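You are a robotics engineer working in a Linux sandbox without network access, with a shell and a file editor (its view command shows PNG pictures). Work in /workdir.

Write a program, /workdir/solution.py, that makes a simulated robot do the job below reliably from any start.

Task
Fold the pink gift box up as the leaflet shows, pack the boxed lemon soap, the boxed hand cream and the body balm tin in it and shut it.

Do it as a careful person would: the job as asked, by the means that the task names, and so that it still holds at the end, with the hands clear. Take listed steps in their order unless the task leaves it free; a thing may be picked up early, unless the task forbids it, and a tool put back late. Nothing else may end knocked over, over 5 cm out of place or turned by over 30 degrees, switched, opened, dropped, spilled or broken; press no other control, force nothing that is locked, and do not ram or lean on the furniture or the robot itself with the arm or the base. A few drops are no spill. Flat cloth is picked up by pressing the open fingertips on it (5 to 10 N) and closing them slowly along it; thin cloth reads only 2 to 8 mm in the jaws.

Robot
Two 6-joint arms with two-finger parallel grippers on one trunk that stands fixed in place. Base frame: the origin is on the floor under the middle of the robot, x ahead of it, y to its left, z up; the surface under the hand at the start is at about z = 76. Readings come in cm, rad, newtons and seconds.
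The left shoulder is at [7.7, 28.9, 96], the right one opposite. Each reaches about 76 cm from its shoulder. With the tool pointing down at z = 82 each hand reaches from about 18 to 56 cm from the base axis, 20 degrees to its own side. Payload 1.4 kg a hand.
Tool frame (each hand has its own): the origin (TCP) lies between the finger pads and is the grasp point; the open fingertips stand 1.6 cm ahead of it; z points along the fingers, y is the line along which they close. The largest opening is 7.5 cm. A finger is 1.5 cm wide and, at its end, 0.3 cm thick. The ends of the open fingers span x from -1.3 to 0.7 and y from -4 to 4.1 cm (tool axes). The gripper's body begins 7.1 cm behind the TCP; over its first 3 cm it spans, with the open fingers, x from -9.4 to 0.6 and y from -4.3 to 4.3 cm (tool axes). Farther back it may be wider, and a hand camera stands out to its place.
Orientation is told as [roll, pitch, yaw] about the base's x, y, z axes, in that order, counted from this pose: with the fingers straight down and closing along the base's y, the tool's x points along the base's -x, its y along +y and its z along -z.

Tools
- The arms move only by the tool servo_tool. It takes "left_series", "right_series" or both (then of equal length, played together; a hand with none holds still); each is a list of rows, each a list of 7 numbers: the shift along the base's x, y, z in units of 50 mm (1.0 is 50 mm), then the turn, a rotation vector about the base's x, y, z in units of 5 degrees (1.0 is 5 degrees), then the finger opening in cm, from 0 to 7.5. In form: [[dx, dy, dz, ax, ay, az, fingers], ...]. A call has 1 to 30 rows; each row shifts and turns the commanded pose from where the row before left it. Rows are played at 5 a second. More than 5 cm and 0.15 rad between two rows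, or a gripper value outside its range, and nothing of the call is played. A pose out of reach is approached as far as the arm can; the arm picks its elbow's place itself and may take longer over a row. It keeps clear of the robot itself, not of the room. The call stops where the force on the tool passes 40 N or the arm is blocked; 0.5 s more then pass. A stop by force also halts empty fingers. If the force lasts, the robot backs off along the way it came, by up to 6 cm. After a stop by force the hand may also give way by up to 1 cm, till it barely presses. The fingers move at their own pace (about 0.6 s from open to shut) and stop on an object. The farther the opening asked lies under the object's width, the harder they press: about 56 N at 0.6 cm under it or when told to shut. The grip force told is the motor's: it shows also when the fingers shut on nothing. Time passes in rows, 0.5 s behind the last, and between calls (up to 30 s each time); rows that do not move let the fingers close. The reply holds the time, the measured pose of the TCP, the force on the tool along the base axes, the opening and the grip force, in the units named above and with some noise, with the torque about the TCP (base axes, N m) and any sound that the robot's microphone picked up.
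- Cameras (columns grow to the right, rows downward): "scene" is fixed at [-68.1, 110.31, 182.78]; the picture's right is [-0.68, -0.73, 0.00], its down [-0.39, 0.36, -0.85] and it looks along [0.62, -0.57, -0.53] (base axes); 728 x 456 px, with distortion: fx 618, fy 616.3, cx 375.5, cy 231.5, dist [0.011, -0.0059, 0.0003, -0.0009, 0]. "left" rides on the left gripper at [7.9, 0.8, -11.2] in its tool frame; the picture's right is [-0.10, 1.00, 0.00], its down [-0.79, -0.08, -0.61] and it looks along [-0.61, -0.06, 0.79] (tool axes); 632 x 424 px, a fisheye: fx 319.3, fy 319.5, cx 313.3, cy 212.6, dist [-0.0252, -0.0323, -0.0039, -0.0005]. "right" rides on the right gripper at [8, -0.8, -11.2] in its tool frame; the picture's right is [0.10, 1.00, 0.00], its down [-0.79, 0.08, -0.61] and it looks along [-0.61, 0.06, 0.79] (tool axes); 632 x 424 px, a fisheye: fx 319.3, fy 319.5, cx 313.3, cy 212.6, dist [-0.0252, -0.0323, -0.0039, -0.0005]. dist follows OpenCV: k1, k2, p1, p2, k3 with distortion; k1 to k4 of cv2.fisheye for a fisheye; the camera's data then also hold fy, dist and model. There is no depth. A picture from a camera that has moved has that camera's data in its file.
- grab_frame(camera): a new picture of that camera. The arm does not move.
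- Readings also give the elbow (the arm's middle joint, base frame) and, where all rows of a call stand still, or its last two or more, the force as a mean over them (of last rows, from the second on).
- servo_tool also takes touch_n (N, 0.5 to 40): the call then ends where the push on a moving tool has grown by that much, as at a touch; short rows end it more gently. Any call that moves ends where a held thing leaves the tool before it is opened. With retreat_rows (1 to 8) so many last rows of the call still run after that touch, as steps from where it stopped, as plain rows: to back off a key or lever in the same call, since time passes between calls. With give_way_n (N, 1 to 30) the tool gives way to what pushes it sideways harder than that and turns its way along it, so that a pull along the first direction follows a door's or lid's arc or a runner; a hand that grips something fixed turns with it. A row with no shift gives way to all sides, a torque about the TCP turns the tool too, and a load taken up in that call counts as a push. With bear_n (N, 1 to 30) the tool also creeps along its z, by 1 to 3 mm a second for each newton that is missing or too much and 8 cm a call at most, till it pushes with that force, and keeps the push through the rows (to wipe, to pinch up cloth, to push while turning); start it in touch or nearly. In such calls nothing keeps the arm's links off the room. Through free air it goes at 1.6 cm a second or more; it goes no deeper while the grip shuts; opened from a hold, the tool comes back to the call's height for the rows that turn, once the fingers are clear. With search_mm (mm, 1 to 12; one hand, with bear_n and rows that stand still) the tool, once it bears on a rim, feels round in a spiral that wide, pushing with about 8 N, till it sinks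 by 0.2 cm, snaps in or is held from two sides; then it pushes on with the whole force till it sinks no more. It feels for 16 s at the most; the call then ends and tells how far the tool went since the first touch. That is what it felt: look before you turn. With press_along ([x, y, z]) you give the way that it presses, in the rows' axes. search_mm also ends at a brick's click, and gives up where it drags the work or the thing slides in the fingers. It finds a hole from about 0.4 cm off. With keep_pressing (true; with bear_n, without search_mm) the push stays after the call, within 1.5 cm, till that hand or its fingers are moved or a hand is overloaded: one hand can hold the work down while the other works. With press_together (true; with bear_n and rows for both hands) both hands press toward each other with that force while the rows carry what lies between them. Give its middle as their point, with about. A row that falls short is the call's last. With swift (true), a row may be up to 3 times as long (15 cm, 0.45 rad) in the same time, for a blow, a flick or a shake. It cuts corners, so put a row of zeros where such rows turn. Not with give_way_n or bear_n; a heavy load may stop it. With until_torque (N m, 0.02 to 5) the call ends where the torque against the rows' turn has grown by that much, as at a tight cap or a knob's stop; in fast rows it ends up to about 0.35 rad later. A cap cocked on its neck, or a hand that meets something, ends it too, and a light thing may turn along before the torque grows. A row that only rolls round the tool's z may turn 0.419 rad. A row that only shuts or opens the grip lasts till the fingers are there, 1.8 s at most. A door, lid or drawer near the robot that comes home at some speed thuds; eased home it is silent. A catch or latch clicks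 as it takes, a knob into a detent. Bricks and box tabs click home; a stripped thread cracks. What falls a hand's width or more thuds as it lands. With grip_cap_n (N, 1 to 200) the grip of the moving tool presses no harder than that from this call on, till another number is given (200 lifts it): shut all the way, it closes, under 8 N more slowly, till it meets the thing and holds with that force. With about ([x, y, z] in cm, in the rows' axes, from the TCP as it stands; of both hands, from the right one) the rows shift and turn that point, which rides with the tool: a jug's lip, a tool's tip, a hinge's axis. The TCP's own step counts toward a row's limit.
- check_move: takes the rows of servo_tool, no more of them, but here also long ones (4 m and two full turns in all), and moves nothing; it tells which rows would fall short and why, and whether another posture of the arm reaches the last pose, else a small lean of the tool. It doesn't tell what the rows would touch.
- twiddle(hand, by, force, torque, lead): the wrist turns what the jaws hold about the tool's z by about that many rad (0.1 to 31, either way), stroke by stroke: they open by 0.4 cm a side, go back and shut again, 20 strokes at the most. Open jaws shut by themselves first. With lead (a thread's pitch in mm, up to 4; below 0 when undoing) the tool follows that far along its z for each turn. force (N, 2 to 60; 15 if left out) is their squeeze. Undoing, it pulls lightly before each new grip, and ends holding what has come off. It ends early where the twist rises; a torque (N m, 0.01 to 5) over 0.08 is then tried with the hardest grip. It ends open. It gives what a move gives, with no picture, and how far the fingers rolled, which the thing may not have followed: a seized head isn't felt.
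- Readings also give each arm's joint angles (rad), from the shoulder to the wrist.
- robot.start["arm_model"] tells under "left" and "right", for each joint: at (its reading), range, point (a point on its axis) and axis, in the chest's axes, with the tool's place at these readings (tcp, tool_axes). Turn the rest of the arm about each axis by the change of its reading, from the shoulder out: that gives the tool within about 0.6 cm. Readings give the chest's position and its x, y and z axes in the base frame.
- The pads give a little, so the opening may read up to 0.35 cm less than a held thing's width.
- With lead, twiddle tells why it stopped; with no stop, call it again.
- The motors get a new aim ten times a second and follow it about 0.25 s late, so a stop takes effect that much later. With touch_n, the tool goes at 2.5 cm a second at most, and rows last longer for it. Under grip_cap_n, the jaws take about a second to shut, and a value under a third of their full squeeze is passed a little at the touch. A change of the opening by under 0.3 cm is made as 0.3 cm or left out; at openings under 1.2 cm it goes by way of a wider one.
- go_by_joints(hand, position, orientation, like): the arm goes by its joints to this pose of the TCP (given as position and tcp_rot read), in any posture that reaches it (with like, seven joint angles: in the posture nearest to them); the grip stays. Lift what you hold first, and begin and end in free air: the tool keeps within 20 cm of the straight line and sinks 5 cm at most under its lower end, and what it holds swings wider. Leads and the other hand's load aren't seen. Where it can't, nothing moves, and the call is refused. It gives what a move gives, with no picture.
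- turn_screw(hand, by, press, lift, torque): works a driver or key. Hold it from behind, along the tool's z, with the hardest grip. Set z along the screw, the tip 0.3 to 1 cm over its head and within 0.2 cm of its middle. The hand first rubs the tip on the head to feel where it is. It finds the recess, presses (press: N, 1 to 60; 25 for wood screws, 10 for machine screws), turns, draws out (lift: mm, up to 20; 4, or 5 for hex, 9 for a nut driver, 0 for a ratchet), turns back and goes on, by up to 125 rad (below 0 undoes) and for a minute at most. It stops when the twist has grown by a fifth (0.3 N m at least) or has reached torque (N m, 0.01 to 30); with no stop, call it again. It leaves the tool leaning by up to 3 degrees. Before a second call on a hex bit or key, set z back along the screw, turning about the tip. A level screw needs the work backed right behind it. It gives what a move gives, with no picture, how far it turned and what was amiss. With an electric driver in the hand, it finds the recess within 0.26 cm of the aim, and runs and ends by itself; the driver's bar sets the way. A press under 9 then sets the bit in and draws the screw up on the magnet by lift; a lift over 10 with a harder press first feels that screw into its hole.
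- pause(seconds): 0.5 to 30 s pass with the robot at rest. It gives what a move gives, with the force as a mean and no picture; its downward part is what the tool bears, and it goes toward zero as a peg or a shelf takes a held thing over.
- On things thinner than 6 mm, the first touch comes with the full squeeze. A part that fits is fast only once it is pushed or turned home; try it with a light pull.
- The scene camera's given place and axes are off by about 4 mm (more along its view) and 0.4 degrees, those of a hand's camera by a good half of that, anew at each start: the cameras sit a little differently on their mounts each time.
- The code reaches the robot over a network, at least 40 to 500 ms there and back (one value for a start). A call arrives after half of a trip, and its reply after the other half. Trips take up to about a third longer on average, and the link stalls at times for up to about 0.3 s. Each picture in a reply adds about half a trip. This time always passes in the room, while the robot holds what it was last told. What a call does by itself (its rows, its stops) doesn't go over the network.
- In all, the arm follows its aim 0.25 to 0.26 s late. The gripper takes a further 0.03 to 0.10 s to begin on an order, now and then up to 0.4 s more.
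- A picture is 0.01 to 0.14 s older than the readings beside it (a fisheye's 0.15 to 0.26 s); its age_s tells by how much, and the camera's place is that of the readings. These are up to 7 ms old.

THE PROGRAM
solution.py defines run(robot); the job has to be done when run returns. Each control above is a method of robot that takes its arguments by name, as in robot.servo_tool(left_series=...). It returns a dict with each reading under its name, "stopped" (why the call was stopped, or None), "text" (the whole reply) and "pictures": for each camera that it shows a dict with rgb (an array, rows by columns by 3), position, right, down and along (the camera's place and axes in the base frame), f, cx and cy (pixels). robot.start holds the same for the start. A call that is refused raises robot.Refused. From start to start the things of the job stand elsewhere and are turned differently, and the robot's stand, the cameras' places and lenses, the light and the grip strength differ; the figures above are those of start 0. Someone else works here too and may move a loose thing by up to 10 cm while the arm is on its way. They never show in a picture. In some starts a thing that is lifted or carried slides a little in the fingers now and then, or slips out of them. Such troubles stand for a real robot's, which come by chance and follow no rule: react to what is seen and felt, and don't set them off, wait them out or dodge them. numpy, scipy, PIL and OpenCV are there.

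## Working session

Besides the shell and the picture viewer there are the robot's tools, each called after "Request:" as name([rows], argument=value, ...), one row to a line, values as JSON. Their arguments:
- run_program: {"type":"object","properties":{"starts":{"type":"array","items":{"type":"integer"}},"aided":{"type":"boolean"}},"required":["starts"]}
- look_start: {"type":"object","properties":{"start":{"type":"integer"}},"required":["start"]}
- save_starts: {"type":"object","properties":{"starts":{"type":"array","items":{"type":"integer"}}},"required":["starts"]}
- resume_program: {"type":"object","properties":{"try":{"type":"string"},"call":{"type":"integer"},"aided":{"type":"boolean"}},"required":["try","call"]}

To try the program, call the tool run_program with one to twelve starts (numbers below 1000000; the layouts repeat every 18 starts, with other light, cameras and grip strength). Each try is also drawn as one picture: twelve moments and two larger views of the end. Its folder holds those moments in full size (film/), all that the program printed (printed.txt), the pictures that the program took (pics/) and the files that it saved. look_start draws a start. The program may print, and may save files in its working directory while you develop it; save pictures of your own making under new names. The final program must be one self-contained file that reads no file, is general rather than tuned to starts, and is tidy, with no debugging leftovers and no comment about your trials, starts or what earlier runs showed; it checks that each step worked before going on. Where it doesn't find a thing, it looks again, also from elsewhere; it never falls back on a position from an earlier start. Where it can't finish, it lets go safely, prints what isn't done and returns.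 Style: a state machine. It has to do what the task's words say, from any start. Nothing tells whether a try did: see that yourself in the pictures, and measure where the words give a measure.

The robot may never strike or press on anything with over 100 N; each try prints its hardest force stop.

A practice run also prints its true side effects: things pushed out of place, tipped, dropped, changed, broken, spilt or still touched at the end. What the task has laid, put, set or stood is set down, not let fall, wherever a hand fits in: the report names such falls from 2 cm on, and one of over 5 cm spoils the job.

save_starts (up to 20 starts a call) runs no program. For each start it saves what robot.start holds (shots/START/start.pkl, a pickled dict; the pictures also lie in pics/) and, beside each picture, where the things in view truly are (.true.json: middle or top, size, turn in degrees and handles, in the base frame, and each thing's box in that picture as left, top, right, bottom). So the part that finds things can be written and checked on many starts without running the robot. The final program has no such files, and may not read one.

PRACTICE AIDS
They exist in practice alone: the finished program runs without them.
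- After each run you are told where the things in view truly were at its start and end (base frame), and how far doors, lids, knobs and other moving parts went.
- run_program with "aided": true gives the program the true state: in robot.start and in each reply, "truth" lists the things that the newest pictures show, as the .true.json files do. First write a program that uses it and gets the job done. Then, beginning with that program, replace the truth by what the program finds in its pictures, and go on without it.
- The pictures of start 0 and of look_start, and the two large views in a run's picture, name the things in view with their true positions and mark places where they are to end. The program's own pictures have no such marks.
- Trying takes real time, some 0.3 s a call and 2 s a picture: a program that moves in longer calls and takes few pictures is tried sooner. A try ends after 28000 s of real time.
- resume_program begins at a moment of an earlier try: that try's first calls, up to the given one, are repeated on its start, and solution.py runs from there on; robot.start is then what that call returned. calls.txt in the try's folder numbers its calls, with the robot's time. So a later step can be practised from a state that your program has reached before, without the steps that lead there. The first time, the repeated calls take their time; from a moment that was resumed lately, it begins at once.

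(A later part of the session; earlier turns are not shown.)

```bash
cd /workdir; cat src/d_robot.py src/h_job.py
```

```text
# ---------------------------------------------------------------- the robot

OPEN, SHUT, FULL_GRIP = 7.5, 0., 200.
PLATE_RIM = grid([PLATE[1, 0]], range(-42, 43), np.linspace(*PLATE[:, 2], 5))
TRUNK = np.array([(x, y, z, .8) for x, z in ((16.4, 80), (16.4, 82.5), (16.4, 85), (13, 85), (9, 85))
                  for y in range(-42, 43, 2)] + [(-4.5, 0, z, 3) for z in range(86, 140, 3)])
JOINT_TRAVEL = vec(35, 35, 30, 22, 20, 8)
NO_GIVE, MOST_GIVE = np.zeros(6), rad([5, 7, 6, 13, 13, 13])
PARKING = (((24, 21, 96), 0, 0, 0), ((32, 38, 97), 0, 0, 0), ((36, 46, 97), -40, 20, -10), ((22, 30, 99), 0, 0, 0))


class Goal(NamedTuple):
    """A pose of the hand in the box's axes, the load that it is to exert there, and its opening."""
    at: np.ndarray
    R: np.ndarray
    force: np.ndarray = ZERO
    torque: np.ndarray = ZERO
    opening: float = None


class Arm:
    """One arm. Its joints are soft: the order leads the joints by the give that makes a force."""

    def __init__(self, bot, name):
        self.bot, self.name = bot, name
        start = bot.robot.start
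        self.take(start)
        self.order, self.give, self.anchor = self.joints, NO_GIVE, self.joints
        self.opening, self.cap, self.least_margin = OPEN, FULL_GRIP, 0.
        self.hold, self.load = None, np.zeros((0, 3))
        (tip, R, *_), (position, axes) = forward(name, self.joints), camera_pose(start['pictures'][name])
        self.seat = R.T @ (position - tip), R.T @ axes

    def take(self, reply):
        R = Rotation.from_euler('xyz', reply[self.name + '_tcp_rot']).as_matrix() @ DOWN
        self.joints = inverse(self.name, reply[self.name + '_position'] + R @ TIP, R)[0]
        self.width, self.force = reply[self.name + '_grip_width'], np.array(reply[self.name + '_contact_force'])

    @property
    def errors(self):
        return self.bot.belief.state[PART[self.name]]

    def frame(self, links):
        return forward(self.name, links, self.errors[SHIFT])

    def reach(self, tip, R):
        return inverse(self.name, tip - self.errors[SHIFT], R)

    def balls(self):
        return arm_balls(self.frame(self.links()), self.opening)

    def error(self, q, give, errors=None):
        """How far the links stand from the motors' readings."""
        e = self.errors if errors is None else errors
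        return e[OFFSET] + e[PLAY] + e[FLEX] * (gravity_torque(self.name, q) - STIFFNESS * give)

    def links(self):
        return self.joints + self.error(self.joints, self.order - self.joints)

    def aimed_links(self):
        return self.order - self.give + self.error(self.order - self.give, self.give)

    def order_for(self, links, give):
        order = links - self.error(links - self.error(links, give), give) + give
        if joint_margin(order) < .01:
            raise Setback(f'the {self.name} arm is at the end of a joint')
        return order

    def pose(self, pad=ZERO):
        """Where a spot of the hand is, and the hand's axes, in the box's axes."""
        box, (tip, R, *_) = self.bot.box, self.frame(self.links())
        return box.local(tip + R @ pad), box.axes.T @ R

    def where(self, pad=ZERO):
        return self.pose(pad)[0]

    def solve(self, at, R, pad=ZERO, box=None):
        """Link angles and their margin for a pose in the box's axes."""
        box = box or self.bot.box
        return self.reach(box.world(at - R @ pad), box.axes @ R)

    def way(self, goals, pad=ZERO, speed=1.5, spin=.1, give=None, opening=None):
        """Rows of (order, give, opening) that take a spot of the hand straight from goal to goal."""
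        box, rows = self.bot.box, []
        tip, R, *_ = self.frame(self.aimed_links())
        at, R, held = box.local(tip + R @ pad), box.axes.T @ R, self.give
        opening = self.opening if opening is None else opening
        for goal in goals:
            _, _, places, axes = self.frame(self.solve(goal.at, goal.R, pad, box)[0])
            load = np.cross(axes, box.world(goal.at) - places) / 100 @ box.axes @ goal.force + axes @ box.axes @ goal.torque
            wanted = load / STIFFNESS if give is None else give
            swing, wide = rotvec(goal.R @ R.T), opening if goal.opening is None else goal.opening
            count = int(max(norm(goal.at - at) / speed, norm(swing) / spin + norm(wanted - held) / .04)) + 1
            for t in np.arange(1, count + 1) / count:
                links, margin = self.solve(at + t * (goal.at - at), turn(t * swing) @ R, pad, box)
                if margin < self.least_margin:
                    raise Setback(f'a place is out of the {self.name} arm\'s reach')
                part = held + t * (wanted - held)
                rows.append((self.order_for(links, part), part, opening + t * (wide - opening)))
            at, R, held, opening = goal.at, goal.R, wanted, wide
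        return rows

    def move(self, *goals, cap=None, **manner):
        self.bot.play({self: self.way(goals, **manner)}, **self.limit(cap))

    def present_give(self):
        give = self.order - self.joints
        return give / max(1, np.abs(give / MOST_GIVE).max())

    def follow(self, *goals, pad=ZERO, speed=.7, tolerance=.2, repeats=3):
        """Go from goal to goal, each time making up for what the hand fell short by."""
        for i, goal in enumerate(goals + goals[-1:] * repeats):
            if i >= len(goals) and norm(self.where(pad) - goal.at) < tolerance:
                break
            self.move(goal, pad=pad, speed=speed, give=self.present_give())

    def limit(self, cap):
        """Options that cap the fingers' force; a cap stays until it is changed."""
        options, self.cap = {} if cap in (None, self.cap) else {'grip_cap_n': cap}, cap or self.cap
        return options

    def grip(self, opening, cap=FULL_GRIP, rows=4):
        self.bot.play({self: [(self.order, self.give, opening)] * rows}, **self.limit(cap))

    def holds_card(self):
        return .1 < self.width < .6

    def carries(self):
        """Whether the fingers are meant to be shut hard on something."""
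        return len(self.load) > 0 or self.opening == SHUT and self.cap == FULL_GRIP

    def rise(self, height, opening=None):
        (at, R), self.hold = self.pose(), None
        if at[2] < height:
            self.move(Goal(vec(*at[:2], height), R, opening=opening), speed=2.5)

    def fade(self, q):
        self.bot.belief.fade(self.name, min(.97, np.exp(-norm(q - self.anchor) / 1.2)))
        self.anchor = q

    def gap(self, q, opening, things):
        """The least gap between the arm and these balls."""
        (tip, R, P, _), middles, radii = self.frame(q), things[:, :3], things[:, 3]
        near = norm(middles - tip, axis=1) < 32
        close = (middles[near] - tip) @ R
        return min((hand_distance(close, opening) - radii[near]).min(initial=9),
                   (cdist(self.load, close) - radii[near]).min(initial=9),
                   (segment_distance(middles, P[2], P[3]) - radii).min() - 3.5,
                   (segment_distance(middles, P[3], P[4]) - radii).min() - 4)

    def plate_gap(self):
        """The gap that the robot reckons between its own plate and the hand, which it takes to be where it is ordered."""
        tip, R, *_ = forward(self.name, self.order)
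        return hand_distance((PLATE_RIM[norm(PLATE_RIM - tip, axis=1) < 22] - tip) @ R, self.opening).min(initial=9)

    def room(self, q, opening, things):
        """The least gap between the arm and these balls, the table and its own shoulder."""
        tip, R, P, _ = self.frame(q)
        corners = hand_corners(opening) @ R.T + tip
        return min(self.gap(q, opening, things), corners[:, 2].min() - TABLE,
                   segment_distance(corners, P[0] - 12 * UP, P[1]).min() - 6,
                   segment_distance(corners, P[1], P[2]).min() - 4)

    def route(self, start, end, opening, floor):
        """Postures from start to end between which the arm keeps clear of everything."""
        things, chance = self.bot.obstacles(self), np.random.default_rng(0)
        ends = [(q, self.room(q, opening, things)) for q in (start, end)]

        def free(a, b):
            for q in chance.permutation(np.linspace(a, b, int(np.abs(b - a) @ JOINT_TRAVEL / 2) + 2)):
                needed = min(2, *(gap - .3 + .1 * np.abs(q - at) @ JOINT_TRAVEL for at, gap in ends))
                if self.room(q, opening, things) < needed or self.frame(q)[0][2] < TABLE + floor:
                    return False
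            return True

        for attempt in range(2000):
            count = 0 if attempt == 0 else 1 + attempt % 2 * (attempt > 60)
            detour = [np.clip(start + t * (end - start) + chance.normal(0, min(.1 + attempt * .003, .6), 6),
                              LIMITS[:, 0] + .15, LIMITS[:, 1] - .15) for t in np.sort(chance.random(count))]
            postures = [start, *detour, end]
            if all(free(a, b) for a, b in zip(postures, postures[1:])):
                return postures
        raise Setback(f'the {self.name} arm finds no free way')

    def fly_to(self, links, opening=None, floor=0.):
        """Go through free air to a posture, with the fingertips at least so far above the table."""
        opening, self.hold = self.opening if opening is None else opening, None
        self.fade(links)
        postures = self.route(self.aimed_links(), links, max(opening, self.width), floor)
        rows = []
        for a, b in zip(postures, postures[1:]):
            count = int(max(np.abs(b - a) @ JOINT_TRAVEL / 4, np.abs(b - a).max() / .14)) + 1
            rows += [(self.order_for(q, NO_GIVE), NO_GIVE, opening) for q in np.linspace(a, b, count + 1)[1:]]
        self.bot.play({self: rows})

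    def fly(self, at, R, pad=ZERO, opening=None, floor=0.):
        links, margin = self.solve(at, R, pad)
        if margin < self.least_margin + .01:
            raise Setback(f'a place is out of the {self.name} arm\'s reach')
        self.fly_to(links, opening, floor)

    def park(self):
        """Go out of the way of the box and of the other arm."""
        s, things = SIDE[self.name], self.bot.obstacles(self)
        places = [self.reach(vec(x, s * y, z), hand(s * yaw, lean_u, s * lean_v))[0]
                  for (x, y, z), yaw, lean_u, lean_v in PARKING[self.name == RIGHT:]]
        best = max(places, key=lambda q: min(self.room(q, OPEN, things), 3.5))
        if np.abs(best - self.links()).max() > .15:
            self.rise(9.5 if self.hold else 2)
            self.fly_to(best)

    def glance(self, *guesses):
        return self.bot.look(self.bot.view(self.name), *guesses)

    def hover(self, at, R, pad=ZERO, opening=None):
        """Fly to where a piece of work begins, and make sure that the box is still in its place."""
        self.fly(at, R, pad, opening)
        before, fit = self.bot.box.place, self.glance()
        if fit and (norm(self.bot.box.place - before) > 2.5 or fit.expected[0] > 50 and fit.share < .35):
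            raise Setback('the box is not where it was')

    def camera_at(self, q, give, errors):
        tip, R, *_ = forward(self.name, q + self.error(q, give, errors), errors[SHIFT])
        return tip + R @ (self.seat[0] + errors[SEAT][:3]), R @ turn(errors[SEAT][3:]) @ self.seat[1]


class Bot:
    """Both arms, the cameras and what is believed about the box and the things around it."""

    def __init__(self, robot):
        self.robot, self.belief, self.heard = robot, Belief(), ''
        self.left, self.right = self.arms = Arm(self, LEFT), Arm(self, RIGHT)
        self.gains = {camera: white_balance(picture) for camera, picture in robot.start['pictures'].items()}
        self.things, self.caution = {}, .4

    @property
    def box(self):
        return self.belief.box

    def arm(self, name):
        return self.left if name == LEFT else self.right

    def other(self, arm):
        return self.arm(OTHER[arm.name])

    def fixtures(self):
        return np.vstack([TRUNK, *self.things.values()])

    def obstacles(self, arm):
        card = self.box.surface(rims=True)
        return np.vstack([balls(card[card[:, 2] > TABLE + .6], .15), self.fixtures(), self.other(arm).balls()])

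    def play(self, ways, **options):
        """Play each arm's rows, those of two arms stretched to the same length."""
        length, rows = max(map(len, ways.values())), {arm: [(arm.order, arm.give, arm.opening)] for arm in ways}
        for i in range(1, length + 1):
            targets = {arm: way[-(-i * len(way) // length) - 1] for arm, way in ways.items()}
            steps = [tool_step(arm.name, rows[arm][-1][0], target[0]) for arm, target in targets.items()]
            count = int(max(max(norm(shift) / 4.5, norm(swing) / .135) for shift, swing in steps)) + 1
            for arm, (order, give, opening) in targets.items():
                rows[arm] += [(q, give, opening) for q in np.linspace(rows[arm][-1][0], order, count + 1)[1:]]
        for i in range(0, max(map(len, rows.values())) - 1, 30):
            series = {arm.name + '_series': servo_rows(arm.name, own[i:i + 31]) for arm, own in rows.items()}
            reply = self.robot.servo_tool(**series, **options)
            loss = re.search(r'row (\d+) \((\w+) hand\): the held thing left', reply['stopped'] or '')
            done = i + (int(loss[1]) if loss else 30)
            for arm, own in rows.items():
                arm.order, arm.give, arm.opening = own[:done + 1][-1]
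            if loss and not self.arm(loss[2]).carries():
                rest = {arm: rows.get(arm, [])[done:] or [(arm.order, arm.give, arm.opening)] for arm in self.arms}
                self.take(reply)
                return self.play(rest)
            if self.take(reply):
                raise Setback(reply['stopped'] or 'an arm fell short of its place')

    def take(self, reply):
        """Take in a reply, and tell whether the robot has dropped an arm's order."""
        for arm in self.arms:
            arm.take(reply)
        self.heard += ' '.join(line for line in reply['text'].splitlines() if line.startswith('heard'))
        self.caution += .4 * ("would meet the robot's body" in reply['text'] and self.caution < 1.5)
        short = [arm for arm in self.arms if reply['stopped'] or f'{arm.name} hand out of reach' in reply['text']]
        for arm in short:
            arm.order, arm.give = arm.joints, NO_GIVE
        return bool(short)

    def wait(self, seconds):
        self.take(self.robot.pause(seconds=seconds))

    def view(self, camera, picture=None):
        picture = picture or self.robot.grab_frame(camera=camera)['pictures'][camera]
        hiding = np.vstack([arm.balls() for arm in self.arms if arm.name != camera])
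        if camera == SCENE:
            return View(camera, picture, self.gains[camera], hiding)
        arm, (position, axes) = self.arm(camera), camera_pose(picture)
        R = axes @ arm.seat[1].T
        q = inverse(camera, position - R @ arm.seat[0], R)[0]
        arm.fade(q)
        view = View(camera, picture, self.gains[camera], hiding, functools.partial(arm.camera_at, q, arm.order - q))
< truncated lines 302-487 >
...'pictures'] if self.tries['finding the box',] == 1 else {}
        views = [bot.view(camera, pictures.get(camera)) for camera in (SCENE, *HANDS)]
        bot.belief.reset(POSE, bot.seek(views, vec(35, 0, 0), (16, 24, rad(48))), (3, 3, .1))
        for view in views[1:]:
            bot.look(view)
        self.find_leaflet(views)
        for arm in bot.arms:
            s, y = SIDE[arm.name], np.clip(self.box.place[1] - 4, -8, 2)
            bot.other(arm).park()
            own = [self.look_from(arm, (x, y + s * side, z), hand(s * yaw, lean_u, s * lean_v), OPEN)
                   for x, side, z, yaw, lean_u, lean_v in SURVEY_POSES]
            own = [view for view in own if view]
            if not any(view.fit.sound for view in own):
                raise Setback(f'the {arm.name} camera does not find the box')
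            bot.belief.measure(PART[arm.name][SEAT], *fit_seat([view.picture for view in own], arm.seat))
            views += own
        for good in GOODS:
            self.find_good(good, views)
        self.mark_strip()
        if self.box.place[0] > 35 and self.clearance(vec(SIDE_STATIONS[NEAR][0], *self.box.state[1:3])) > 1.5:
            self.side_order = NEAR, FAR
        return State.SIDES

    def find_leaflet(self, views):
        for tip, yaw, lean in LEAFLET_POSES:
            view = self.look_from(self.bot.left, tip, rz(rad(yaw)) @ hand(0, lean), SHUT)
            views = views + [view] * bool(view)
            leaflet = find_leaflet(views)
            if leaflet is not None:
                self.bot.things['leaflet'] = leaflet
                return

    def note_good(self, good, pose):
        if pose is not None:
            self.goods[good], self.bot.things[good.name] = pose, good.balls(pose)
        return pose is not None

    def find_good(self, good, views):
        """Find a good in these views or, failing that, in new ones from here and there."""
        bot, around = self.bot, self.goods.get(good, vec(55, -3))
        for view in views:
            view.place(bot.belief.state)
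        if self.note_good(good, find_good(good, views, around, 32, TABLE + .8)):
            return True
        for (x, y, z, lean), arm in itertools.product(GOODS_POSES, bot.arms[::-1]):
            bot.other(arm).park()
            view = self.look_from(arm, (x, SIDE[arm.name] * y - 4, z), hand(0, lean), SHUT)
            if view and self.note_good(good, find_good(good, [view], around, 45, TABLE + .8)):
                return True
        return False

    def mark_strip(self):
        """The goods lie in a row on a wooden strip, with tall things behind it."""
        places = np.array([pose[:3] * (U + V) for pose in self.goods.values()])
        if len(places) > 1:
            along = np.linalg.svd(places - places.mean(0))[2][0]
            axes = np.array([np.cross(along, UP) * np.sign(along[1]), along, UP])
            middle, length = places.mean(0) + TABLE * UP, np.arange(-19, 19.1, 2)
            self.bot.things['strip'] = balls(grid((-3, 0, 3), length, [.5]) @ axes + middle, .6)
            behind = np.vstack([grid([6.5], length, np.arange(1, 9, 2)), grid([9], length, np.arange(9, 17, 2))])
            self.bot.things['behind'] = balls(behind @ axes + middle, .8)

    def look_at_box(self, guesses):
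        """Look the box over from several sides, until two views agree with what is believed."""
        agreed = 0
        for (u, v, z, yaw, lean_v), arm in itertools.product(((0, 2, 17, 0, 0), (0, 6, 14, -70, -15), (-6, 10, 22, 0, 0)), self.bot.arms):
            s = SIDE[arm.name]
            self.bot.other(arm).park()
            tip = self.box.world(vec(u, s * v, z))
            view = self.look_from(arm, (np.clip(tip[0], 27, 42), *tip[1:]), hand(s * yaw, 0, s * lean_v), SHUT, guesses)
            agreed += bool(view and view.fit.sound)
            if agreed == 2:
                return
        if not agreed:
            views = [self.bot.view(camera) for camera in (SCENE, *HANDS)]
            self.bot.belief.reset(POSE, self.bot.seek(views, vec(35, -5, 0), (18, 26, rad(60))), (3, 3, .1))
            raise Setback('the box is not seen')

    # ------------------------------------------------------------ placing the box

    def clearance(self, pose, tilt=0., nudge=0.):
        """The gap between the box at some pose and the things around it, if the strip with the goods gave way by a nudge."""
        card = Box(np.r_[pose, rad(tilt), self.box.state[4:]]).surface(rims=True)
        things = np.vstack([TRUNK, *(b + vec(nudge * (name not in ('leaflet', 'behind')), 0, 0, 0) for name, b in self.bot.things.items())])
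        things = things[norm(things[:, :2] - pose[:2], axis=1) < 38]
        return (cdist(card, things[:, :3]) - things[:, 3]).min()

    def station(self, wanted, routine, leeway=2.5, tilt=0.):
        """A pose near the wanted one at which there is room for a routine; None if the box may stay."""
        bot, here = self.bot, self.box.state[POSE]
        standing = any(self.box[side_name(su)] > 70 for su in (FAR, NEAR))
        wanted = vec(*wanted[:2], rad(wanted[2]) if standing else here[2])
        if pose_distance(here, wanted) < leeway and bot.can(routine, here, .2):
            return None
        offsets = grid(np.arange(-6, 6.1), np.arange(-10, 10.1, 2), rad([0, -5, 5, -10, 10]) if standing else [0])
        poses = wanted + sorted(offsets, key=lambda offset: pose_distance(offset, 0))
        for slack, nudge in ((.9, 0), (.4, 0), (.4, 1.5 * standing), (.4, 2.5 * standing), (0, 3.2 * standing)):
            on_the_way = min(slack, self.clearance(here, tilt, nudge) - .3)
            for pose in itertools.islice((pose for pose in poses if self.clearance(pose, tilt, nudge) > slack), 100):
                if bot.can(routine, pose, slack) and all(self.clearance(p, tilt, nudge) > on_the_way for p in np.linspace(here, pose, 5)[1:-1]):
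                    return None if pose_distance(here, pose) < leeway and bot.can(routine, here, min(slack, .2) - .1) else pose
        if bot.can(routine, here, -.5):
            return None
        raise GiveUp('there is no place at which the arms have room')

    def moved_for(self, wanted, routine, leeway=2.5):
        """Move the box if a routine needs that, and tell whether it did."""
        pose, bot = self.station(wanted, routine, leeway), self.bot
        if pose is None:
            return False
        self.count('moving the box', most=30)
        if bot.left.hold == 'side':
            release_side(bot.left)
        standing = [su for su in (NEAR, FAR) if self.box[side_name(su)] > 70]
        if standing:
            here = self.box.state[POSE]
            su = next((su for slack in (.6, 0) for su in standing if bot.can(lambda b: carry_box(b, su, pose), here, slack)), standing[-1])
            carry_box(bot, su, pose)
        else:
            travel = np.r_[(pose - self.box.state[POSE])[:2], 0] / .7
            drag_blank(bot, travel * min(1, 12 / norm(travel)))
        return True

    # ------------------------------------------------------------ folding

    def raise_sides(self):
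        todo = [su for su in self.side_order if self.box[side_name(su)] < 81]
        if not todo:
            return State.EARS
        su = todo[0]
        name = side_name(su)
        bends, lifts = self.tries['loosening the', name], self.tries['lifting the', name]
        loose = bends > lifts and self.box[name] > (7 if bends > lifts + 1 else 11)
        steps = [('loosening the', loosen_side), ('lifting the', lift_side),
                 ('creasing the', functools.partial(crease_side, extra=3 * self.tries['creasing the', name]))]
        steps = steps[2 if self.box[name] > 30 else int(loose):]
        if not self.moved_for(SIDE_STATIONS[su], lambda bot: [step(bot, su) for _, step in steps], 4 if len(steps) == 3 else 20):
            self.count(steps[0][0], name, most=6)
            steps[0][1](self.bot, su)
        return State.SIDES

    def ears_to_turn(self, ends):
        return [(su, sv) for sv in ends for su in (NEAR, FAR)
                if not 84 < self.box[ear_name(su, sv)] < 98 and self.tries['turning the', ear_name(su, sv)] < 3]

    def turn_ear(self, bot, su, sv):
        angle = bot.box[ear_name(su, sv)]
        turn_ear(bot, su, sv, 151 if angle < 72 else 60 if angle > 98 else 135)

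    def turn_ears(self):
        todo = self.ears_to_turn((FRONT, BACK))
        if not todo:
            return State.FRONT_WALL
        if not self.moved_for(EAR_STATION, lambda bot: [self.turn_ear(bot, *ear) for ear in todo], 3):
            self.count('turning the', ear_name(*todo[0]), most=3)
            self.turn_ear(self.bot, *todo[0])
        return State.EARS

    def fold_front(self):
        wall, bend = self.box['front wall'], inner_bend(self.box)
        bends, folds = self.tries['loosen_front',], self.tries['prefold_front',]
        if wall > 82 and bend > 160:
            if self.tries['level_wall_top',]:
                return State.BACK_WALL
            steps = (level_wall_top,)
        elif wall > 15 and bend > 30:
            steps = (roll_front,)
        else:
            steps = (loosen_front, prefold_front, roll_front)[int(bends >= folds + 2 and bend > 7):]
        if not self.moved_for(FRONT_STATION, lambda bot: [step(bot) for step in steps], 2.5 if len(steps) == 3 else 20):
            self.count(steps[0].__name__, most=5)
            steps[0](self.bot)
        return State.FRONT_WALL

    def raise_back(self):
        if self.box['back wall'] > 28:
            return State.WINGS
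        ears = self.ears_to_turn([BACK])
        if ears:
            self.count('turning the', ear_name(*ears[0]), most=3)
            self.turn_ear(self.bot, *ears[0])
        elif not self.moved_for(LID_STATION, raise_lid):
            self.count('raising the back wall', most=4)
            raise_lid(self.bot)
        return State.BACK_WALL

    def turn_wings(self):
        todo = [su for su in (NEAR, FAR) if self.box[wing_name(su)] < 84]
        if not todo:
            return State.FLAP
        pose = self.station(WING_STATION, lambda bot: (hold_tray(bot, bot.box.state[POSE], WING_TILT), fold_wing(bot, todo[0])),
                            6, WING_TILT)
        if pose is not None or self.box['base'] < 5:
            self.bot.right.park()
            hold_tray(self.bot, self.box.state[POSE] if pose is None else pose, WING_TILT)
        self.count('turning the', wing_name(todo[0]), most=4)
        fold_wing(self.bot, todo[0])
        return State.WINGS

    def turn_flap(self):
        if self.box['flap'] > 42:
            self.bot.right.park()
            if self.bot.left.hold:
                release_side(self.bot.left)
            return State.PACK
        pose = self.station(FLAP_STATION, lambda bot: (hold_tray(bot), fold_flap(bot)), 3)
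        if pose is not None or self.box['base'] > 5 or self.bot.left.hold != 'side':
            self.bot.right.park()
            hold_tray(self.bot, self.box.state[POSE] if pose is None else pose)
        self.count('turning the flap', most=4)
        fold_flap(self.bot)
        return State.FLAP

    # ------------------------------------------------------------ packing and shutting

    def pack(self):
        bot, todo = self.bot, [good for good in GOODS if good not in self.packed]
        if not todo:
            return State.LID
        good = todo[0]
        self.count('packing the', good.name, most=10)
        if good.name not in bot.things and not self.find_good(good, [bot.view(camera) for camera in HANDS]):
            raise Setback(f'the {good.name} is not seen')
        if on_free_floor(self.box, good, self.goods[good]):
            self.packed.add(good)
            return State.PACK
        grasp = plan_grasp(bot, good, self.goods[good], bot.arms)
        if grasp is None:
            arm = draw_nearer(bot, good, self.goods[good])
            self.see_good(arm, good, self.goods[good], 10, TABLE + .7)
            return State.PACK
        arm, before = grasp.arm, self.goods[good]
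        bot.other(arm).park()
        arm.fly(*raised(in_box_axes(self.box, grasp.tip, grasp.R), 5)[:2], opening=min(OPEN, good.size[1] + 3))
        if self.see_good(arm, good, before, 14, before[2]) and norm((self.goods[good] - before)[:2]) < 1.5:
            grasp = plan_grasp(bot, good, self.goods[good], [arm])
            if grasp and norm(rotvec(self.box.axes @ arm.pose()[1] @ grasp.R.T)) < .45:
                pack_good(bot, good, grasp)
                self.see_good(arm, good, self.box.world(grasp.spot.at), 8, TABLE + .3)
        return State.PACK

    def see_good(self, arm, good, around, radius, height):
        """Look for a good from where an arm is; if it is not seen there, forget where it was."""
        view = self.bot.view(arm.name)
        self.bot.look(view)
        self.bot.things.pop(good.name, None)
        return self.note_good(good, find_good(good, [view], around, radius, height))

    def shut(self):
        if self.box['back wall'] > 80 and self.box['back wall'] + self.box['lid'] > 174:
            return State.DONE
        for good in GOODS:
            self.bot.things.pop(good.name, None)
        if not self.moved_for(SHUT_STATION, shut_lid, 7):
            self.count('shutting the lid', most=3)
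            shut_lid(self.bot)
        return State.LID

    # ------------------------------------------------------------ letting go

    def let_go(self):
        """Set down what the hands hold, open them, and take them away from the box."""
        for arm in self.bot.arms[::-1]:
            for step in (self.set_down, self.open_fingers, self.draw_back, Arm.park):
                try:
                    step(arm)
                except (Setback, self.bot.robot.Refused) as trouble:
                    print(f'While letting go: {trouble}.')

    def set_down(self, arm):
        at, R = arm.pose()
        if arm.hold == 'side' and at[2] > TRAY_GRASP.at[2] + .8:
            self.bot.belief.expect('base', 0, .2)
            arm.move(TRAY_GRASP)
        elif len(arm.load) and arm.width > 2:
            arm.move(Goal(vec(*at[:2], 1), R), speed=1)
        elif arm.give.any():
            arm.move(Goal(at, R))

    def open_fingers(self, arm):
        arm.load = arm.load[:0]
        if arm.width > .1 and arm.where()[2] < 25 or arm.cap < FULL_GRIP:
            arm.grip(min(OPEN, arm.width + 2))

    def draw_back(self, arm):
        (at, R), arm.hold = arm.pose(), None
        if arm.room(arm.links(), arm.opening, self.bot.obstacles(arm)) < 1.5:
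            off_plate = max(0, 1.5 - arm.plate_gap()) * self.box.axes[0]
            arm.move(Goal(at - 4 * R[:, 2] + UP + off_plate, R))

    def recover(self):
        self.let_go()
        if self.interrupted is not State.SURVEY:
            self.bot.belief.loosen(2, 6, 6)
            self.look_at_box(HALF_DONE.get(self.interrupted, ()))
        return self.interrupted


def run(robot):
    Job(robot).run()
```

```bash
cd /workdir; cat src/a_geom.py src/b_box.py; cat dev/shim.py dev/build.sh dev/verb.py dev/e36.py
```

```text
"""Fold the pink gift box as its leaflet shows, pack the three toiletries and shut the lid.

Lengths are in cm. The box's own axes are u (away from the robot), v (to the box's front)
and z (up from the table). A hand's place is the point between its fingertips.
"""
import collections
import copy
import enum
import functools
import itertools
import re
from typing import NamedTuple

import cv2
import numpy as np
from scipy.ndimage import map_coordinates
from scipy.optimize import least_squares
from scipy.spatial.distance import cdist
from scipy.spatial.transform import Rotation

rad, deg, norm = np.radians, np.degrees, np.linalg.norm
U, V, UP = np.eye(3)
ZERO = np.zeros(3)
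TABLE = 76.0
LEFT, RIGHT = HANDS = ('left', 'right')
SCENE = 'scene'
SIDE = {LEFT: 1., RIGHT: -1.}
OTHER = {LEFT: RIGHT, RIGHT: LEFT}


class Setback(Exception):
    """A step did not go as it should have."""


# ---------------------------------------------------------------- geometry

def vec(*values):
    return np.array(values, float)


def unit(v):
    return v / (norm(v, axis=-1, keepdims=True) + 1e-12)


def turn(rotvec):
    return cv2.Rodrigues(np.asarray(rotvec, float))[0]


def rotvec(R):
    return Rotation.from_matrix(R).as_rotvec()


def rx(a):
    c, s = np.cos(a), np.sin(a)
    return np.array([[1, 0, 0], [0, c, -s], [0, s, c]])


def ry(a):
    c, s = np.cos(a), np.sin(a)
    return np.array([[c, 0, s], [0, 1, 0], [-s, 0, c]])


def rz(a):
    c, s = np.cos(a), np.sin(a)
    return np.array([[c, -s, 0], [s, c, 0], [0, 0, 1]])


def wrap(a):
    return (a + np.pi) % (2 * np.pi) - np.pi


def polar(first, second, degrees):
    """The direction that is turned from the first one toward the second."""
    return np.cos(rad(degrees)) * first + np.sin(rad(degrees)) * second


def balls(points, radius):
    return np.c_[points, np.full(len(points), radius)]


def grid(*axes):
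    return np.array(list(itertools.product(*axes)), float)


def segment_distance(points, a, b):
    t = np.clip((points - a) @ (b - a) / ((b - a) @ (b - a)), 0, 1)
    return norm(points - a - t[:, None] * (b - a), axis=1)


# ---------------------------------------------------------------- the arms' build

DOWN = np.diag([-1., 1, -1])
TIP = vec(0, 0, 1.66)
LIMITS = np.array([[-2.583, 3.019], [-1.536, 2.059], [0.035, 3.054],
                   [-1.536, 1.536], [0.035, 3.107], [-2.059, 2.059]])
STIFFNESS = vec(80, 80, 80, 10, 10, 10)
SHOULDER = {LEFT: vec(6, 30), RIGHT: vec(6, -30)}
UPPER_ARM, FOREARM, FOREARM_KINK = 26.4, np.hypot(24.5, 6), np.arctan2(6, 24.5)
PLATE = np.array([(-10, -42, 80), (16.4, 42, 85)])
LINK_WEIGHTS = vec(1.4, 1, .45, .4, .65) * 9.81


def hand(yaw=0, lean_u=0, lean_v=0):
    """Tool axes: fingers down, turned by yaw, then tipped toward +v and +u (degrees)."""
    return ry(-rad(lean_u)) @ rx(rad(lean_v)) @ rz(rad(yaw)) @ DOWN


def forward(h, q, shift=ZERO):
    """Fingertips, tool axes, and each joint's place and axis, for joint angles q."""
    s = SIDE[h]
    base, Ra = vec(*SHOULDER[h], 96) + shift, rz(-s * q[0])
    shoulder, Rb = base + 2 * Ra[:, 0], Ra @ ry(q[1])
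    elbow, Rc = shoulder + UPPER_ARM * Rb[:, 2], Rb @ ry(q[2] - np.pi / 2)
    wrist, Rd = elbow + Rc @ vec(24.5, 0, 6), Rc @ ry(q[3] - np.pi / 2)
    palm, Re = wrist - 7.4 * Rd[:, 2], Rd @ rx(s * (q[4] - np.pi / 2))
    R = Re @ rz(s * q[5]) @ DOWN
    places = np.array([base, shoulder, elbow, wrist, palm, palm])
    axes = np.array([-s * UP, Ra[:, 1], Ra[:, 1], Ra[:, 1], s * Rd[:, 0], s * Re[:, 2]])
    return palm + R @ (vec(4.4, 0, 16.63) + TIP), R, places, axes


def inverse(h, tip, R):
    """Joint angles for a pose, and the margin (rad) to the nearest limit; below 0 is out of reach."""
    s = SIDE[h]
    palm = tip - R @ (vec(4.4, 0, 16.63) + TIP) - vec(*SHOULDER[h], 96)
    azimuth = np.arctan2(palm[1], palm[0])
    z = rz(-azimuth) @ R[:, 2]
    sideways, pitch = np.arcsin(np.clip(z[1], -1, 1)), np.arctan2(-z[0], -z[2])
    out, up = np.hypot(palm[0], palm[1]) - 2 + 7.4 * np.sin(pitch), palm[2] + 7.4 * np.cos(pitch)
    span = np.hypot(out, up)
    bend = np.arccos(np.clip((span ** 2 - UPPER_ARM ** 2 - FOREARM ** 2) / (2 * UPPER_ARM * FOREARM), -1, 1))
    q1 = np.arctan2(out, up) - np.arctan2(FOREARM * np.sin(bend), UPPER_ARM + FOREARM * np.cos(bend))
    q2 = bend + FOREARM_KINK
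    roll = (rz(azimuth) @ ry(pitch) @ rx(sideways)).T @ R @ DOWN
    q = vec(-s * azimuth, q1, q2, wrap(pitch + np.pi - q1 - q2), np.pi / 2 + s * sideways,
            s * np.arctan2(roll[1, 0], roll[0, 0]))
    return q, min(joint_margin(q), (UPPER_ARM + FOREARM - span) / 10)


def joint_margin(q):
    return min((q - LIMITS[:, 0]).min(), (LIMITS[:, 1] - q).min())


def gravity_torque(h, q):
    _, R, P, axes = forward(h, q)
    middles = np.vstack([(P[1:4] + P[2:5]) / 2, P[4] + 3 * R[:, 2], P[4] + 8 * R[:, 2] + R[:, 0]])
    torque = np.zeros(6)
    for i in range(1, 6):
        lever = LINK_WEIGHTS[i - 1:] @ (middles[i - 1:] - P[i]) / 100
        torque[i] = lever[0] * axes[i, 1] - lever[1] * axes[i, 0]
    return torque


def hand_distance(points, opening):
    """Signed distance of points (tool axes, from the fingertips) to the fingers, body and camera."""
    def solid(*faces):
        faces = np.array(faces)
        return norm(np.maximum(faces, 0), axis=0) + np.minimum(faces.max(0), 0)

    top = np.maximum
    x, wide, back = points[..., 0], np.abs(points[..., 1]), -points[..., 2]
    y = wide - opening / 2
    return np.min([
        solid(top(-back, back - 3), top(x - .67 - .06 * back, (-.54 - .73 * back - x) / 1.24),
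              top(-y, y - .27 - .13 * back)),
        solid(top(3 - back, back - 8), top(x - 1, top((2.37 - 1.7 * back - x) / 1.97, -9.2 - x)),
              top(-y, top((y + .6 - .42 * back) / 1.08, y - 2.3))),
        solid(top(7.6 - back, back - 10.8), top(x - .7, -9.4 - x), wide - 4.4),
        solid(top(10 - back, back - 22), np.hypot(x + 4.4, wide) - 3.3),
        solid(top(11.3 - back, back - 17), top(x - 10.8, -x), wide - 2.6)], axis=0)


def hand_corners(opening):
    """Corners of the hand's outline, in tool axes from the fingertips."""
    rings = ((0, (-.54, .67), opening / 2 + .27), (3, (-2.8, .9), opening / 2 + .66),
             (7, (-9.3, 1), opening / 2 + 2.3), (10.8, (-9.4, .7), 4.4),
             (11.3, (6, 10.8), 2.6), (17, (-7.7, 3, 10.8), 2.6))
    return np.array([(x, s * y, -back) for back, xs, y in rings for x in xs for s in (-1, 1)])


def arm_balls(frame, opening):
    """Balls (x, y, z, radius) that roughly cover an arm and its hand."""
    tip, R, P, _ = frame
    links = [balls(np.linspace(a, b, 8), 4.) for a, b in zip(P[1:4], P[2:5])]
    fingers = [(x, s * (opening / 2 + y), z, r) for s in (-1, 1)
               for x, y, z, r in ((0, 0, -.7, 1), (-.8, 0, -2.7, 1.9), (-1.3, .3, -5, 2.6), (-4.5, .3, -6, 2.6))]
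    parts = np.array(fingers + [(x, y, -9, 3.3) for x in (-1.8, -6.8) for y in (-2.2, 2.2)]
                     + [(-4.4, 0, -14, 4), (3, 0, -15, 2), (8.5, 0, -13.5, 3)])
    return np.vstack(links + [np.c_[parts[:, :3] @ R.T + tip, parts[:, 3]]])


# ---------------------------------------------------------------- the box

HALF_CARD = 0.135
SIDE_CREASE, WALL_CREASE, EAR_CREASE, WING_CREASE = 9.15, 8.68, 8.35, 8.7
SIDE_HEIGHT, WALL, WALL_TOP, INNER_WALL, LID = 5.14, 5.12, 0.7, 4.9, 16.27
FAR, NEAR, FRONT, BACK = 1, -1, 1, -1


def side_name(su):
    return ('far' if su == FAR else 'near') + ' side'


def ear_name(su, sv):
    return ('far' if su == FAR else 'near') + (' front' if sv == FRONT else ' back') + ' ear'


def wing_name(su):
    return ('far' if su == FAR else 'near') + ' wing'


def blank_panels():
    """name: (parent, a point of its crease, the way out from the crease, outline) on the flat blank."""
    def mirrored(*half):
        return np.array(half + tuple((-u, v) for u, v in half[::-1]))

    panels = {
        'base': (None, ZERO, V, mirrored((9.15, -8.68), (9.15, 8.68))),
        'front wall': ('base', 8.68 * V, V, mirrored((9.33, 8.68), (9.33, 13.78))),
        'wall top': ('front wall', 13.78 * V, V, mirrored((8.9, 13.78), (8.9, 14.48))),
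        'inner wall': ('wall top', 14.48 * V, V, mirrored((8.9, 14.48), (8.63, 19.38))),
        'back wall': ('base', -8.68 * V, -V, mirrored((9.17, -13.83), (9.17, -8.68))),
        'lid': ('back wall', -13.83 * V, -V, mirrored((8.7, -30.1), (8.7, -13.83))),
        'flap': ('lid', -30.1 * V, -V, mirrored((7.03, -34.3), (8.24, -30.1)))}
    side = np.array([(9.15, -8.35), (14.29, -8.35), (14.29, 8.35), (9.15, 8.35)])
    ear = np.array([(9.5, 8.35), (14.12, 8.35), (14.12, 12.2), (13.1, 14.28), (9.5, 14.28)])
    wing = np.array([(8.7, -14.5), (10.33, -15.15), (11.85, -16.87), (13, -19.2), (13, -27.78), (8.7, -29.43)])
    for su in (FAR, NEAR):
        panels[side_name(su)] = ('base', SIDE_CREASE * su * U, su * U, side * [su, 1])
        for sv in (FRONT, BACK):
            panels[ear_name(su, sv)] = (side_name(su), EAR_CREASE * sv * V, sv * V, ear * [su, sv])
        panels[wing_name(su)] = ('lid', WING_CREASE * su * U, su * U, wing * [su, 1])
    return panels


class Blank:
    """The die-cut card: its panels, and points sampled over their faces and along their rims."""

    def __init__(self):
        self.panels = blank_panels()
        self.names = list(self.panels)
        count = len(self.names)
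        self.parent = [p and self.names.index(p) for p, *_ in self.panels.values()]
        self.crease = np.array([p[1] for p in self.panels.values()])
        self.axis = np.cross([p[2] for p in self.panels.values()], UP)
        self.carried = np.eye(count)
        for i in range(1, count):
            self.carried[i] += self.carried[self.parent[i]]
        self.sides = np.zeros((count, 6, 3))
        rims = []
        for i, (*_, outline) in enumerate(self.panels.values()):
            for k, (a, b) in enumerate(zip(outline, np.roll(outline, -1, 0))):
                length, along = norm(b - a), unit(b - a)
                out = vec(along[1], -along[0])
                out *= np.sign(out @ (a - outline.mean(0)))
                self.sides[i, k] = *out, -out @ a
                rims += [(i, *(a + t * along), 0, *out, 0) for t in np.arange(.45, length - .3, .55)]
        rims = np.array(rims)
        rims = rims[(rims[:, 2] < 19) | (np.abs(np.abs(rims[:, 1]) - 5) > 2)]  # not at the two tabs
        self.rim_panel, self.rim, self.rim_out = rims[:, 0].astype(int), rims[:, 1:4], rims[:, 4:]
        self.rim_cut = ~self.covering(self.rim + .05 * self.rim_out).any(1)
        spots = grid(np.arange(-14, 14.1, 1.4), np.arange(-34, 19.5, 1.4), [0])
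        inside, self.face_panel = np.nonzero(self.covering(spots))
        self.face = spots[inside]

    def covering(self, points):
        """Which panels cover each point of the flat blank."""
        return (np.einsum('pkj,nj->npk', self.sides[..., :2], points[:, :2]) + self.sides[..., 2] <= 0).all(2)


BLANK = Blank()
BOX_SIZE = 3 + len(BLANK.names)
FRONT_EDGE = (WALL_CREASE + HALF_CARD) * V


def crease_index(name):
    return 3 + BLANK.names.index(name)


class Box:
    """The box for one state: x, y, its turn, the tilt of its base and the angle of each crease."""

    def __init__(self, state):
        self.state = state[:BOX_SIZE].copy()
        self.place, self.axes = np.r_[state[:2], TABLE], rz(state[2])

    def __getitem__(self, name):
        return deg(self.state[crease_index(name)])

    def moved(self, pose):
        return Box(np.r_[pose, self.state[3:]])

    def world(self, points):
        return self.place + np.asarray(points, float) @ self.axes.T

    def local(self, points):
        return (points - self.place) @ self.axes

    def frames(self):
        """Each panel's turn and shift from the flat blank to the robot's base frame."""
        R, t = [self.axes @ rx(-rad(self['base']))], [self.world(tilted(self['base'], HALF_CARD * UP))]
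        for i, angle in enumerate(self.state[4:], 1):
            fold, up = turn(angle * BLANK.axis[i]), BLANK.parent[i]
            R.append(R[up] @ fold)
            t.append(t[up] + R[up] @ (BLANK.crease[i] - fold @ BLANK.crease[i]))
        return np.array(R), np.array(t)

    def surface(self, rims=False):
        """Points on the card."""
        points, panel = BLANK.face, BLANK.face_panel
        if rims:
            points, panel = np.vstack([points, BLANK.rim[::2]]), np.r_[panel, BLANK.rim_panel[::2]]
        R, t = self.frames()
        return np.einsum('nij,nj->ni', R[panel], points) + t[panel]


def tilted(degrees, point):
    """A point of the box when that is tipped up about its lower front edge."""
    return FRONT_EDGE + rx(-rad(degrees)) @ (point - FRONT_EDGE)


def first_hits(frames, origin, points):
    """Where the ray from the origin through each point meets each panel (1 is at the point)."""
    R, t = frames
    start = np.einsum('pji,pj->pi', R, origin - t)
    ray = np.einsum('pji,nj->npi', R, points - origin)
    reach = -start[:, 2] / np.where(np.abs(ray[..., 2]) < 1e-9, 1e-9, ray[..., 2])
    spot = start[:, :2] + reach[..., None] * ray[..., :2]
    inside = (np.einsum('pkj,npj->npk', BLANK.sides[..., :2], spot) + BLANK.sides[..., 2] <= .02).all(2)
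    return np.where(inside & (reach > 0), reach, np.inf)


# ---------------------------------------------------------------- what is believed

# An arm's errors: each joint's offset, its flex under load and its play, the camera's seat, the arm's shift.
OFFSET, FLEX, PLAY, SEAT, SHIFT = slice(0, 6), slice(6, 12), slice(12, 18), slice(18, 24), slice(24, 27)
ARM_MEAN = np.r_[np.zeros(6), rad([0, .05, .06, .5, .5, .5]), np.zeros(15)]
ARM_SPREAD = np.r_[rad([.5, .5, .5, 2.5, 2.2, 2.7]), rad([.02, .04, .07, .3, .3, .2]), rad([.2, .12, .12, .2, .2, .2]),
                   .22, .2, .25, rad([.22, .22, .22]), .3, .3, .3]
PART = {LEFT: BOX_SIZE + np.arange(27), RIGHT: BOX_SIZE + 27 + np.arange(27)}
POSE = np.arange(3)


class Belief:
    """One Gaussian over the box's state and the errors of both arms."""

    def __init__(self):
        self.state = np.r_[np.zeros(BOX_SIZE), ARM_MEAN, ARM_MEAN]
        root = np.diag(np.r_[3, 3, .1, np.full(BOX_SIZE - 3, .002), ARM_SPREAD, ARM_SPREAD])
        for part in PART.values():  # the wrist's offsets turn the hand but hardly move its fingertips
            root[part[0]] += .38 * root[part[4]]
            root[part[SHIFT][0]] += 24 * root[part[3]]
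        self.cov = root @ root.T

    @property
    def box(self):
        return Box(self.state)

    def spread(self, name):
        return deg(np.sqrt(self.cov[crease_index(name), crease_index(name)]))

    def reset(self, index, value, spread):
        self.state[index] = value
        self.cov[index], self.cov[:, index] = 0, 0
        self.cov[index, index] = np.square(spread)

    def measure(self, index, value, cov):
        gain = self.cov[:, index] @ np.linalg.inv(self.cov[np.ix_(index, index)] + cov)
        self.state, self.cov = self.state + gain @ (value - self.state[index]), self.cov - gain @ self.cov[index]

    def expect(self, name, angle=None, spread=2.):
        """Say at what angle a crease should now stand, and how sure that is (degrees)."""
        self.reset(crease_index(name), rad(self.box[name] if angle is None else angle), rad(spread))

    def loosen(self, shift=.6, degrees=2., creases=1.):
        """The box has been handled and may have given way by so much."""
        bent = np.abs(self.state[3:BOX_SIZE]) > rad(2)
        index = np.arange(BOX_SIZE)
        self.cov[index, index] += np.r_[shift, shift, rad(degrees), rad(creases) * (bent + .1)] ** 2

    def fade(self, h, kept):
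        """An arm has moved, so less is known of its play."""
        index = PART[h][PLAY]
        self.state[index] *= kept
        self.cov[index] *= kept
        self.cov[:, index] *= kept
        self.cov[index, index] += (1 - kept ** 2) * ARM_SPREAD[PLAY] ** 2


# ================================================================ DEV SHIM
import pickle, base64, sys, time
np.set_printoptions(precision=2, suppress=True, linewidth=200)
NM = lambda n: {'lid flap': 'flap'}.get(n, n).replace('right', 'near').replace('left', 'far').replace('lid wing', 'wing')
AB = lambda n: ''.join({'near': 'N', 'far': 'F'}.get(w, w[0]) for w in n.split())
class Tap:
    def __init__(s, r, n=0, T=None):
        s._r = r; s.n = n; s.start = r.start; s.T = T or {}; s.Refused = r.Refused; s.log = []; s.t = 0; s.note(r.start); s.fresh = set()
    def note(s, r):
        s.t = r.get('time', s.t); s.fresh = set()
        for t in r.get('truth') or []:
            k = NM(t['name'][14:]) if t['name'].startswith('pink') else t['name']; s.T[k] = t; s.fresh.add(k)
        f = [norm(r.get(h + '_contact_force', [0])) for h in HANDS]
        if max(f) > 32: print('  FORCE', s.n, np.round(f))
        for l in r.get('text', '').split('\n'):
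            if any(k in l for k in ('heard', 'out of reach', 'leant', 'stopped in', 'left the', 'slip')) and s.n: print('  TEXT', s.n, l[:150])
    def __getattr__(s, k):
        def call(**kw):
            s.n += 1; r = getattr(s._r, k)(**kw)
            if k != 'check_move': s.note(r)
            return r
        return call
def true_pose(tap):
    t = tap.T.get('')
    if t is None: return None
    p = np.r_[t['centre'][:2], wrap(rad(t['yaw'] - 180))]
    p[:2] -= (rz(p[2]) @ tilted(t['tilt'], ZERO))[:2]
    return p
def angles(tap):
    return ' '.join(f"{AB(n)}{tap.T[n]['now']:.0f}" + '?' * (n not in tap.fresh) for n in BLANK.names[1:] if n in tap.T and abs(tap.T[n]['now']) >= 1)
def errors(bot):
    tap = bot.robot; p = true_pose(tap)
    if p is None: return str((bot.belief.state[:3] * [1, 1, 57.3]).round(1)) + ' ' + ' '.join(f'{AB(n)}{bot.box[n]:.0f}' for n in BLANK.names[1:] if abs(bot.box[n]) > 2)
    return 'e' + str(((bot.belief.state[:3] - p) * [1, 1, 57.3]).round(1)) + '?' * ('' not in tap.fresh) + ' ' + ' '.join(f"{AB(n)}{bot.box[n]:.0f}/{tap.T[n]['now']:.0f}" for n in BLANK.names[1:] if n in tap.fresh and abs(bot.box[n] - tap.T[n]['now']) > 3)
def tell(arm, tag, pad=ZERO):
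    bot = arm.bot; at, R = arm.pose(pad); p = true_pose(bot.robot)
    print(' ', tag, arm.name[0], at.round(1), 'F', (bot.box.axes.T @ arm.force).round().astype(int), 'g%.1f' % arm.width, angles(bot.robot), '' if p is None else (p * [1, 1, 57.3]).round(1))
def plain(o):
    if isinstance(o, Belief): return ('B', o.__dict__)
    return o
class Pick(pickle.Pickler):
    def persistent_id(s, o): return ('S', o.name) if isinstance(o, State) else ('G', GOODS.index(o)) if isinstance(o, Good) else None
class Unpick(pickle.Unpickler):
    def persistent_load(s, p): return State[p[1]] if p[0] == 'S' else GOODS[p[1]]
import io
def dumps(o): b = io.BytesIO(); Pick(b).dump(o); return b.getvalue()
def loads(b): return Unpick(io.BytesIO(b)).load()
def dump(job):
    bot = job.bot; skip = ('robot', 'bot', 'belief', 'left', 'right', 'arms', 'states')
    f = lambda o: {k: v for k, v in o.__dict__.items() if k not in skip}
    return dumps(dict(job=f(job), bot=f(bot), belief=f(bot.belief), arms=[f(a) for a in bot.arms], n=bot.robot.n, T=bot.robot.T, t=bot.robot.t))
def undump(data, robot):
    d = loads(data); job = Job.__new__(Job); bot = job.bot = Bot.__new__(Bot); bot.belief = Belief()
    bot.left, bot.right = bot.arms = Arm.__new__(Arm), Arm.__new__(Arm); bot.robot = robot and Tap(robot, d['n'], d['T'])
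    for o, v in zip((job, bot, bot.belief, *bot.arms), (d['job'], d['bot'], d['belief'], *d['arms'])): o.__dict__.update(v)
    for a in bot.arms: a.bot = bot
    return job
JOB = [None]
def mark(name):
    tap = JOB[0].bot.robot; open(f'm{tap.n}.pkl', 'wb').write(dump(JOB[0])); p = true_pose(tap)
    print(f'## {name} @{tap.n} t{tap.t:.0f}', angles(tap), '' if p is None else (p * [1, 1, 57.3]).round(1))
_look, _view = Bot.look, Bot.view
def view(self, camera, picture=None):
    v = _view(self, camera, picture); v.call = 0 if picture else self.robot.n; return v
def look(self, view, *guesses, **kw):
    before = dump(JOB[0]); fit = _look(self, view, *guesses, **kw)
    self.robot.log.append(dict(call=view.call, camera=view.camera, state=before, guesses=guesses, fresh=self.robot.fresh, pic={k: v for k, v in view.picture.items() if k != 'rgb'}))
    print(f'  look@{view.call} {view.camera[0]} {fit.found[0]:.0f}/{fit.expected[0]:.0f} s{fit.surprise:.0f}' + ' BAD' * (not fit.sound), errors(self)); return fit
Bot.look, Bot.view = look, view
BLOB = None
MOCK = False
STOP = None
class Halt(BaseException): pass
def traced(f):
    @functools.wraps(f)
    def g(first, *a, **k):
        bot = getattr(first, 'bot', first)
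        if isinstance(bot, Rehearsal): return f(first, *a, **k)
        print(f'> {f.__name__}', *[x.name if hasattr(x, 'name') else np.round(x * [1, 1, 57.3] if f.__name__ in ('carry_box', 'hold_tray') else x, 1) if isinstance(x, np.ndarray) else x for x in a if not isinstance(x, Grasp)], f'@{bot.robot.n} t{bot.robot.t:.0f}')
        r = f(first, *a, **k); p = true_pose(bot.robot); print('  =', angles(bot.robot), '' if p is None else (p * [1, 1, 57.3]).round(1)); return r
    return g
for _n in 'drag_blank carry_box loosen_side lift_side crease_side turn_ear loosen_front prefold_front roll_front click_front level_wall_top hold_tray raise_lid fold_wing fold_flap shut_lid pack_good draw_nearer'.split():
    if _n in globals(): globals()[_n] = traced(globals()[_n])
def staged(name):
    f = getattr(Job, name)
    def g(self):
        if self.state.name == STOP: mark(STOP); raise Halt
        if getattr(self, 'marked', None) != self.state: self.marked = self.state; mark(self.state.name)
        else: open(f'm{self.bot.robot.n}.pkl', 'wb').write(dump(self))
        return f(self)
    setattr(Job, name, g)
for _n in 'survey raise_sides turn_ears fold_front raise_back turn_wings turn_flap pack shut recover'.split(): staged(_n)
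_note = Job.note_good
def note_good(self, good, pose):
    t = [v for k, v in self.bot.robot.T.items() if good.name in k]
    print('  good', good.name, None if pose is None else (pose * [1, 1, 1, 57.3]).round(1), *([t[0]['centre'], t[0]['yaw'], t[0]['tilt']] if t else [])); return _note(self, good, pose)
Job.note_good = note_good
_leaf = find_leaflet
def find_leaflet(views):
    r = _leaf(views); print('  leaflet', None if r is None else (r[-11, :2].round(1), r[0, :2].round(1))); return r
def run(robot):
    if BLOB:
        key = lambda d: abs(loads(d).get('t', 0) - robot.start.get('time', 0))
        job = undump(min(map(base64.b64decode, BLOB), key=key), robot)
    else: job = Job(Tap(robot))
    JOB[0] = job; t0 = time.time(); so = sys.stdout
    if not MOCK: sys.stdout = open('log.txt', 'w', buffering=1)
    try: (globals().get('main') or Job.run)(job)
    except Halt: pass
    except Exception:
        if MOCK: raise
        import traceback; traceback.print_exc(file=sys.stdout); print(traceback.format_exc()[-300:], file=so)
    finally:
        pickle.dump(job.bot.robot.log, open('looks.pkl', 'wb')); open('end.pkl', 'wb').write(dump(job)); print('END', job.state.name, 'calls', job.bot.robot.n, 'sim %.0f real %.0f' % (job.bot.robot.t, time.time() - t0), angles(job.bot.robot)); sys.stdout = so
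#!/bin/bash
# build.sh [STOP=STATE] [RUN_startN:CALL ...] [files.py ...] : solution = src + shim + files
cd /workdir/dev; B=""; S=""; F=""
for a in "$@"; do case $a in STOP=*) S="STOP = '${a#STOP=}'";; *:*) B="$B b'$(base64 -w0 ../runs/${a%:*}/m${a#*:}.pkl)',";; *) F="$F $a";; esac; done
cat ../src/*.py shim.py $F > ../solution.py; echo "$S" >> ../solution.py; [ -n "$B" ] && echo "BLOB = [$B]" >> ../solution.py; python3 -m py_compile ../solution.py && echo built
_play = Bot.play
def play(self, ways, **o):
    try: _play(self, ways, **o)
    finally:
        for arm in ways:
            at, R = arm.pose(); p = true_pose(self.robot); T = self.robot.T
            tip = forward(arm.name, arm.order + arm.error(arm.joints, NO_GIVE), arm.errors[SHIFT])[0]
            print(f'  {self.robot.n}', arm.name[0], at.round(1), 'lead', (self.box.local(tip) - at).round(1), 'z', R[:2, 2].round(2), 'F', (self.box.axes.T @ arm.force).round().astype(int), 'g%.1f' % arm.width,
                  ' '.join(f"{AB(n)}{T[n]['now']:.0f}" + '?' * (n not in self.robot.fresh) for n in WATCH), (p * [1, 1, 57.3]).round(1))
Bot.play = play
def main(job):
    global WATCH
    if job.state is State.SIDES:
        WATCH = ['near side', 'near back ear']
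        lift_side(job.bot, NEAR); crease_side(job.bot, NEAR)
    else:
        WATCH = [*FRONT_PANELS, 'near front ear', 'far front ear', 'near side', 'far side']
        roll_front(job.bot)
```

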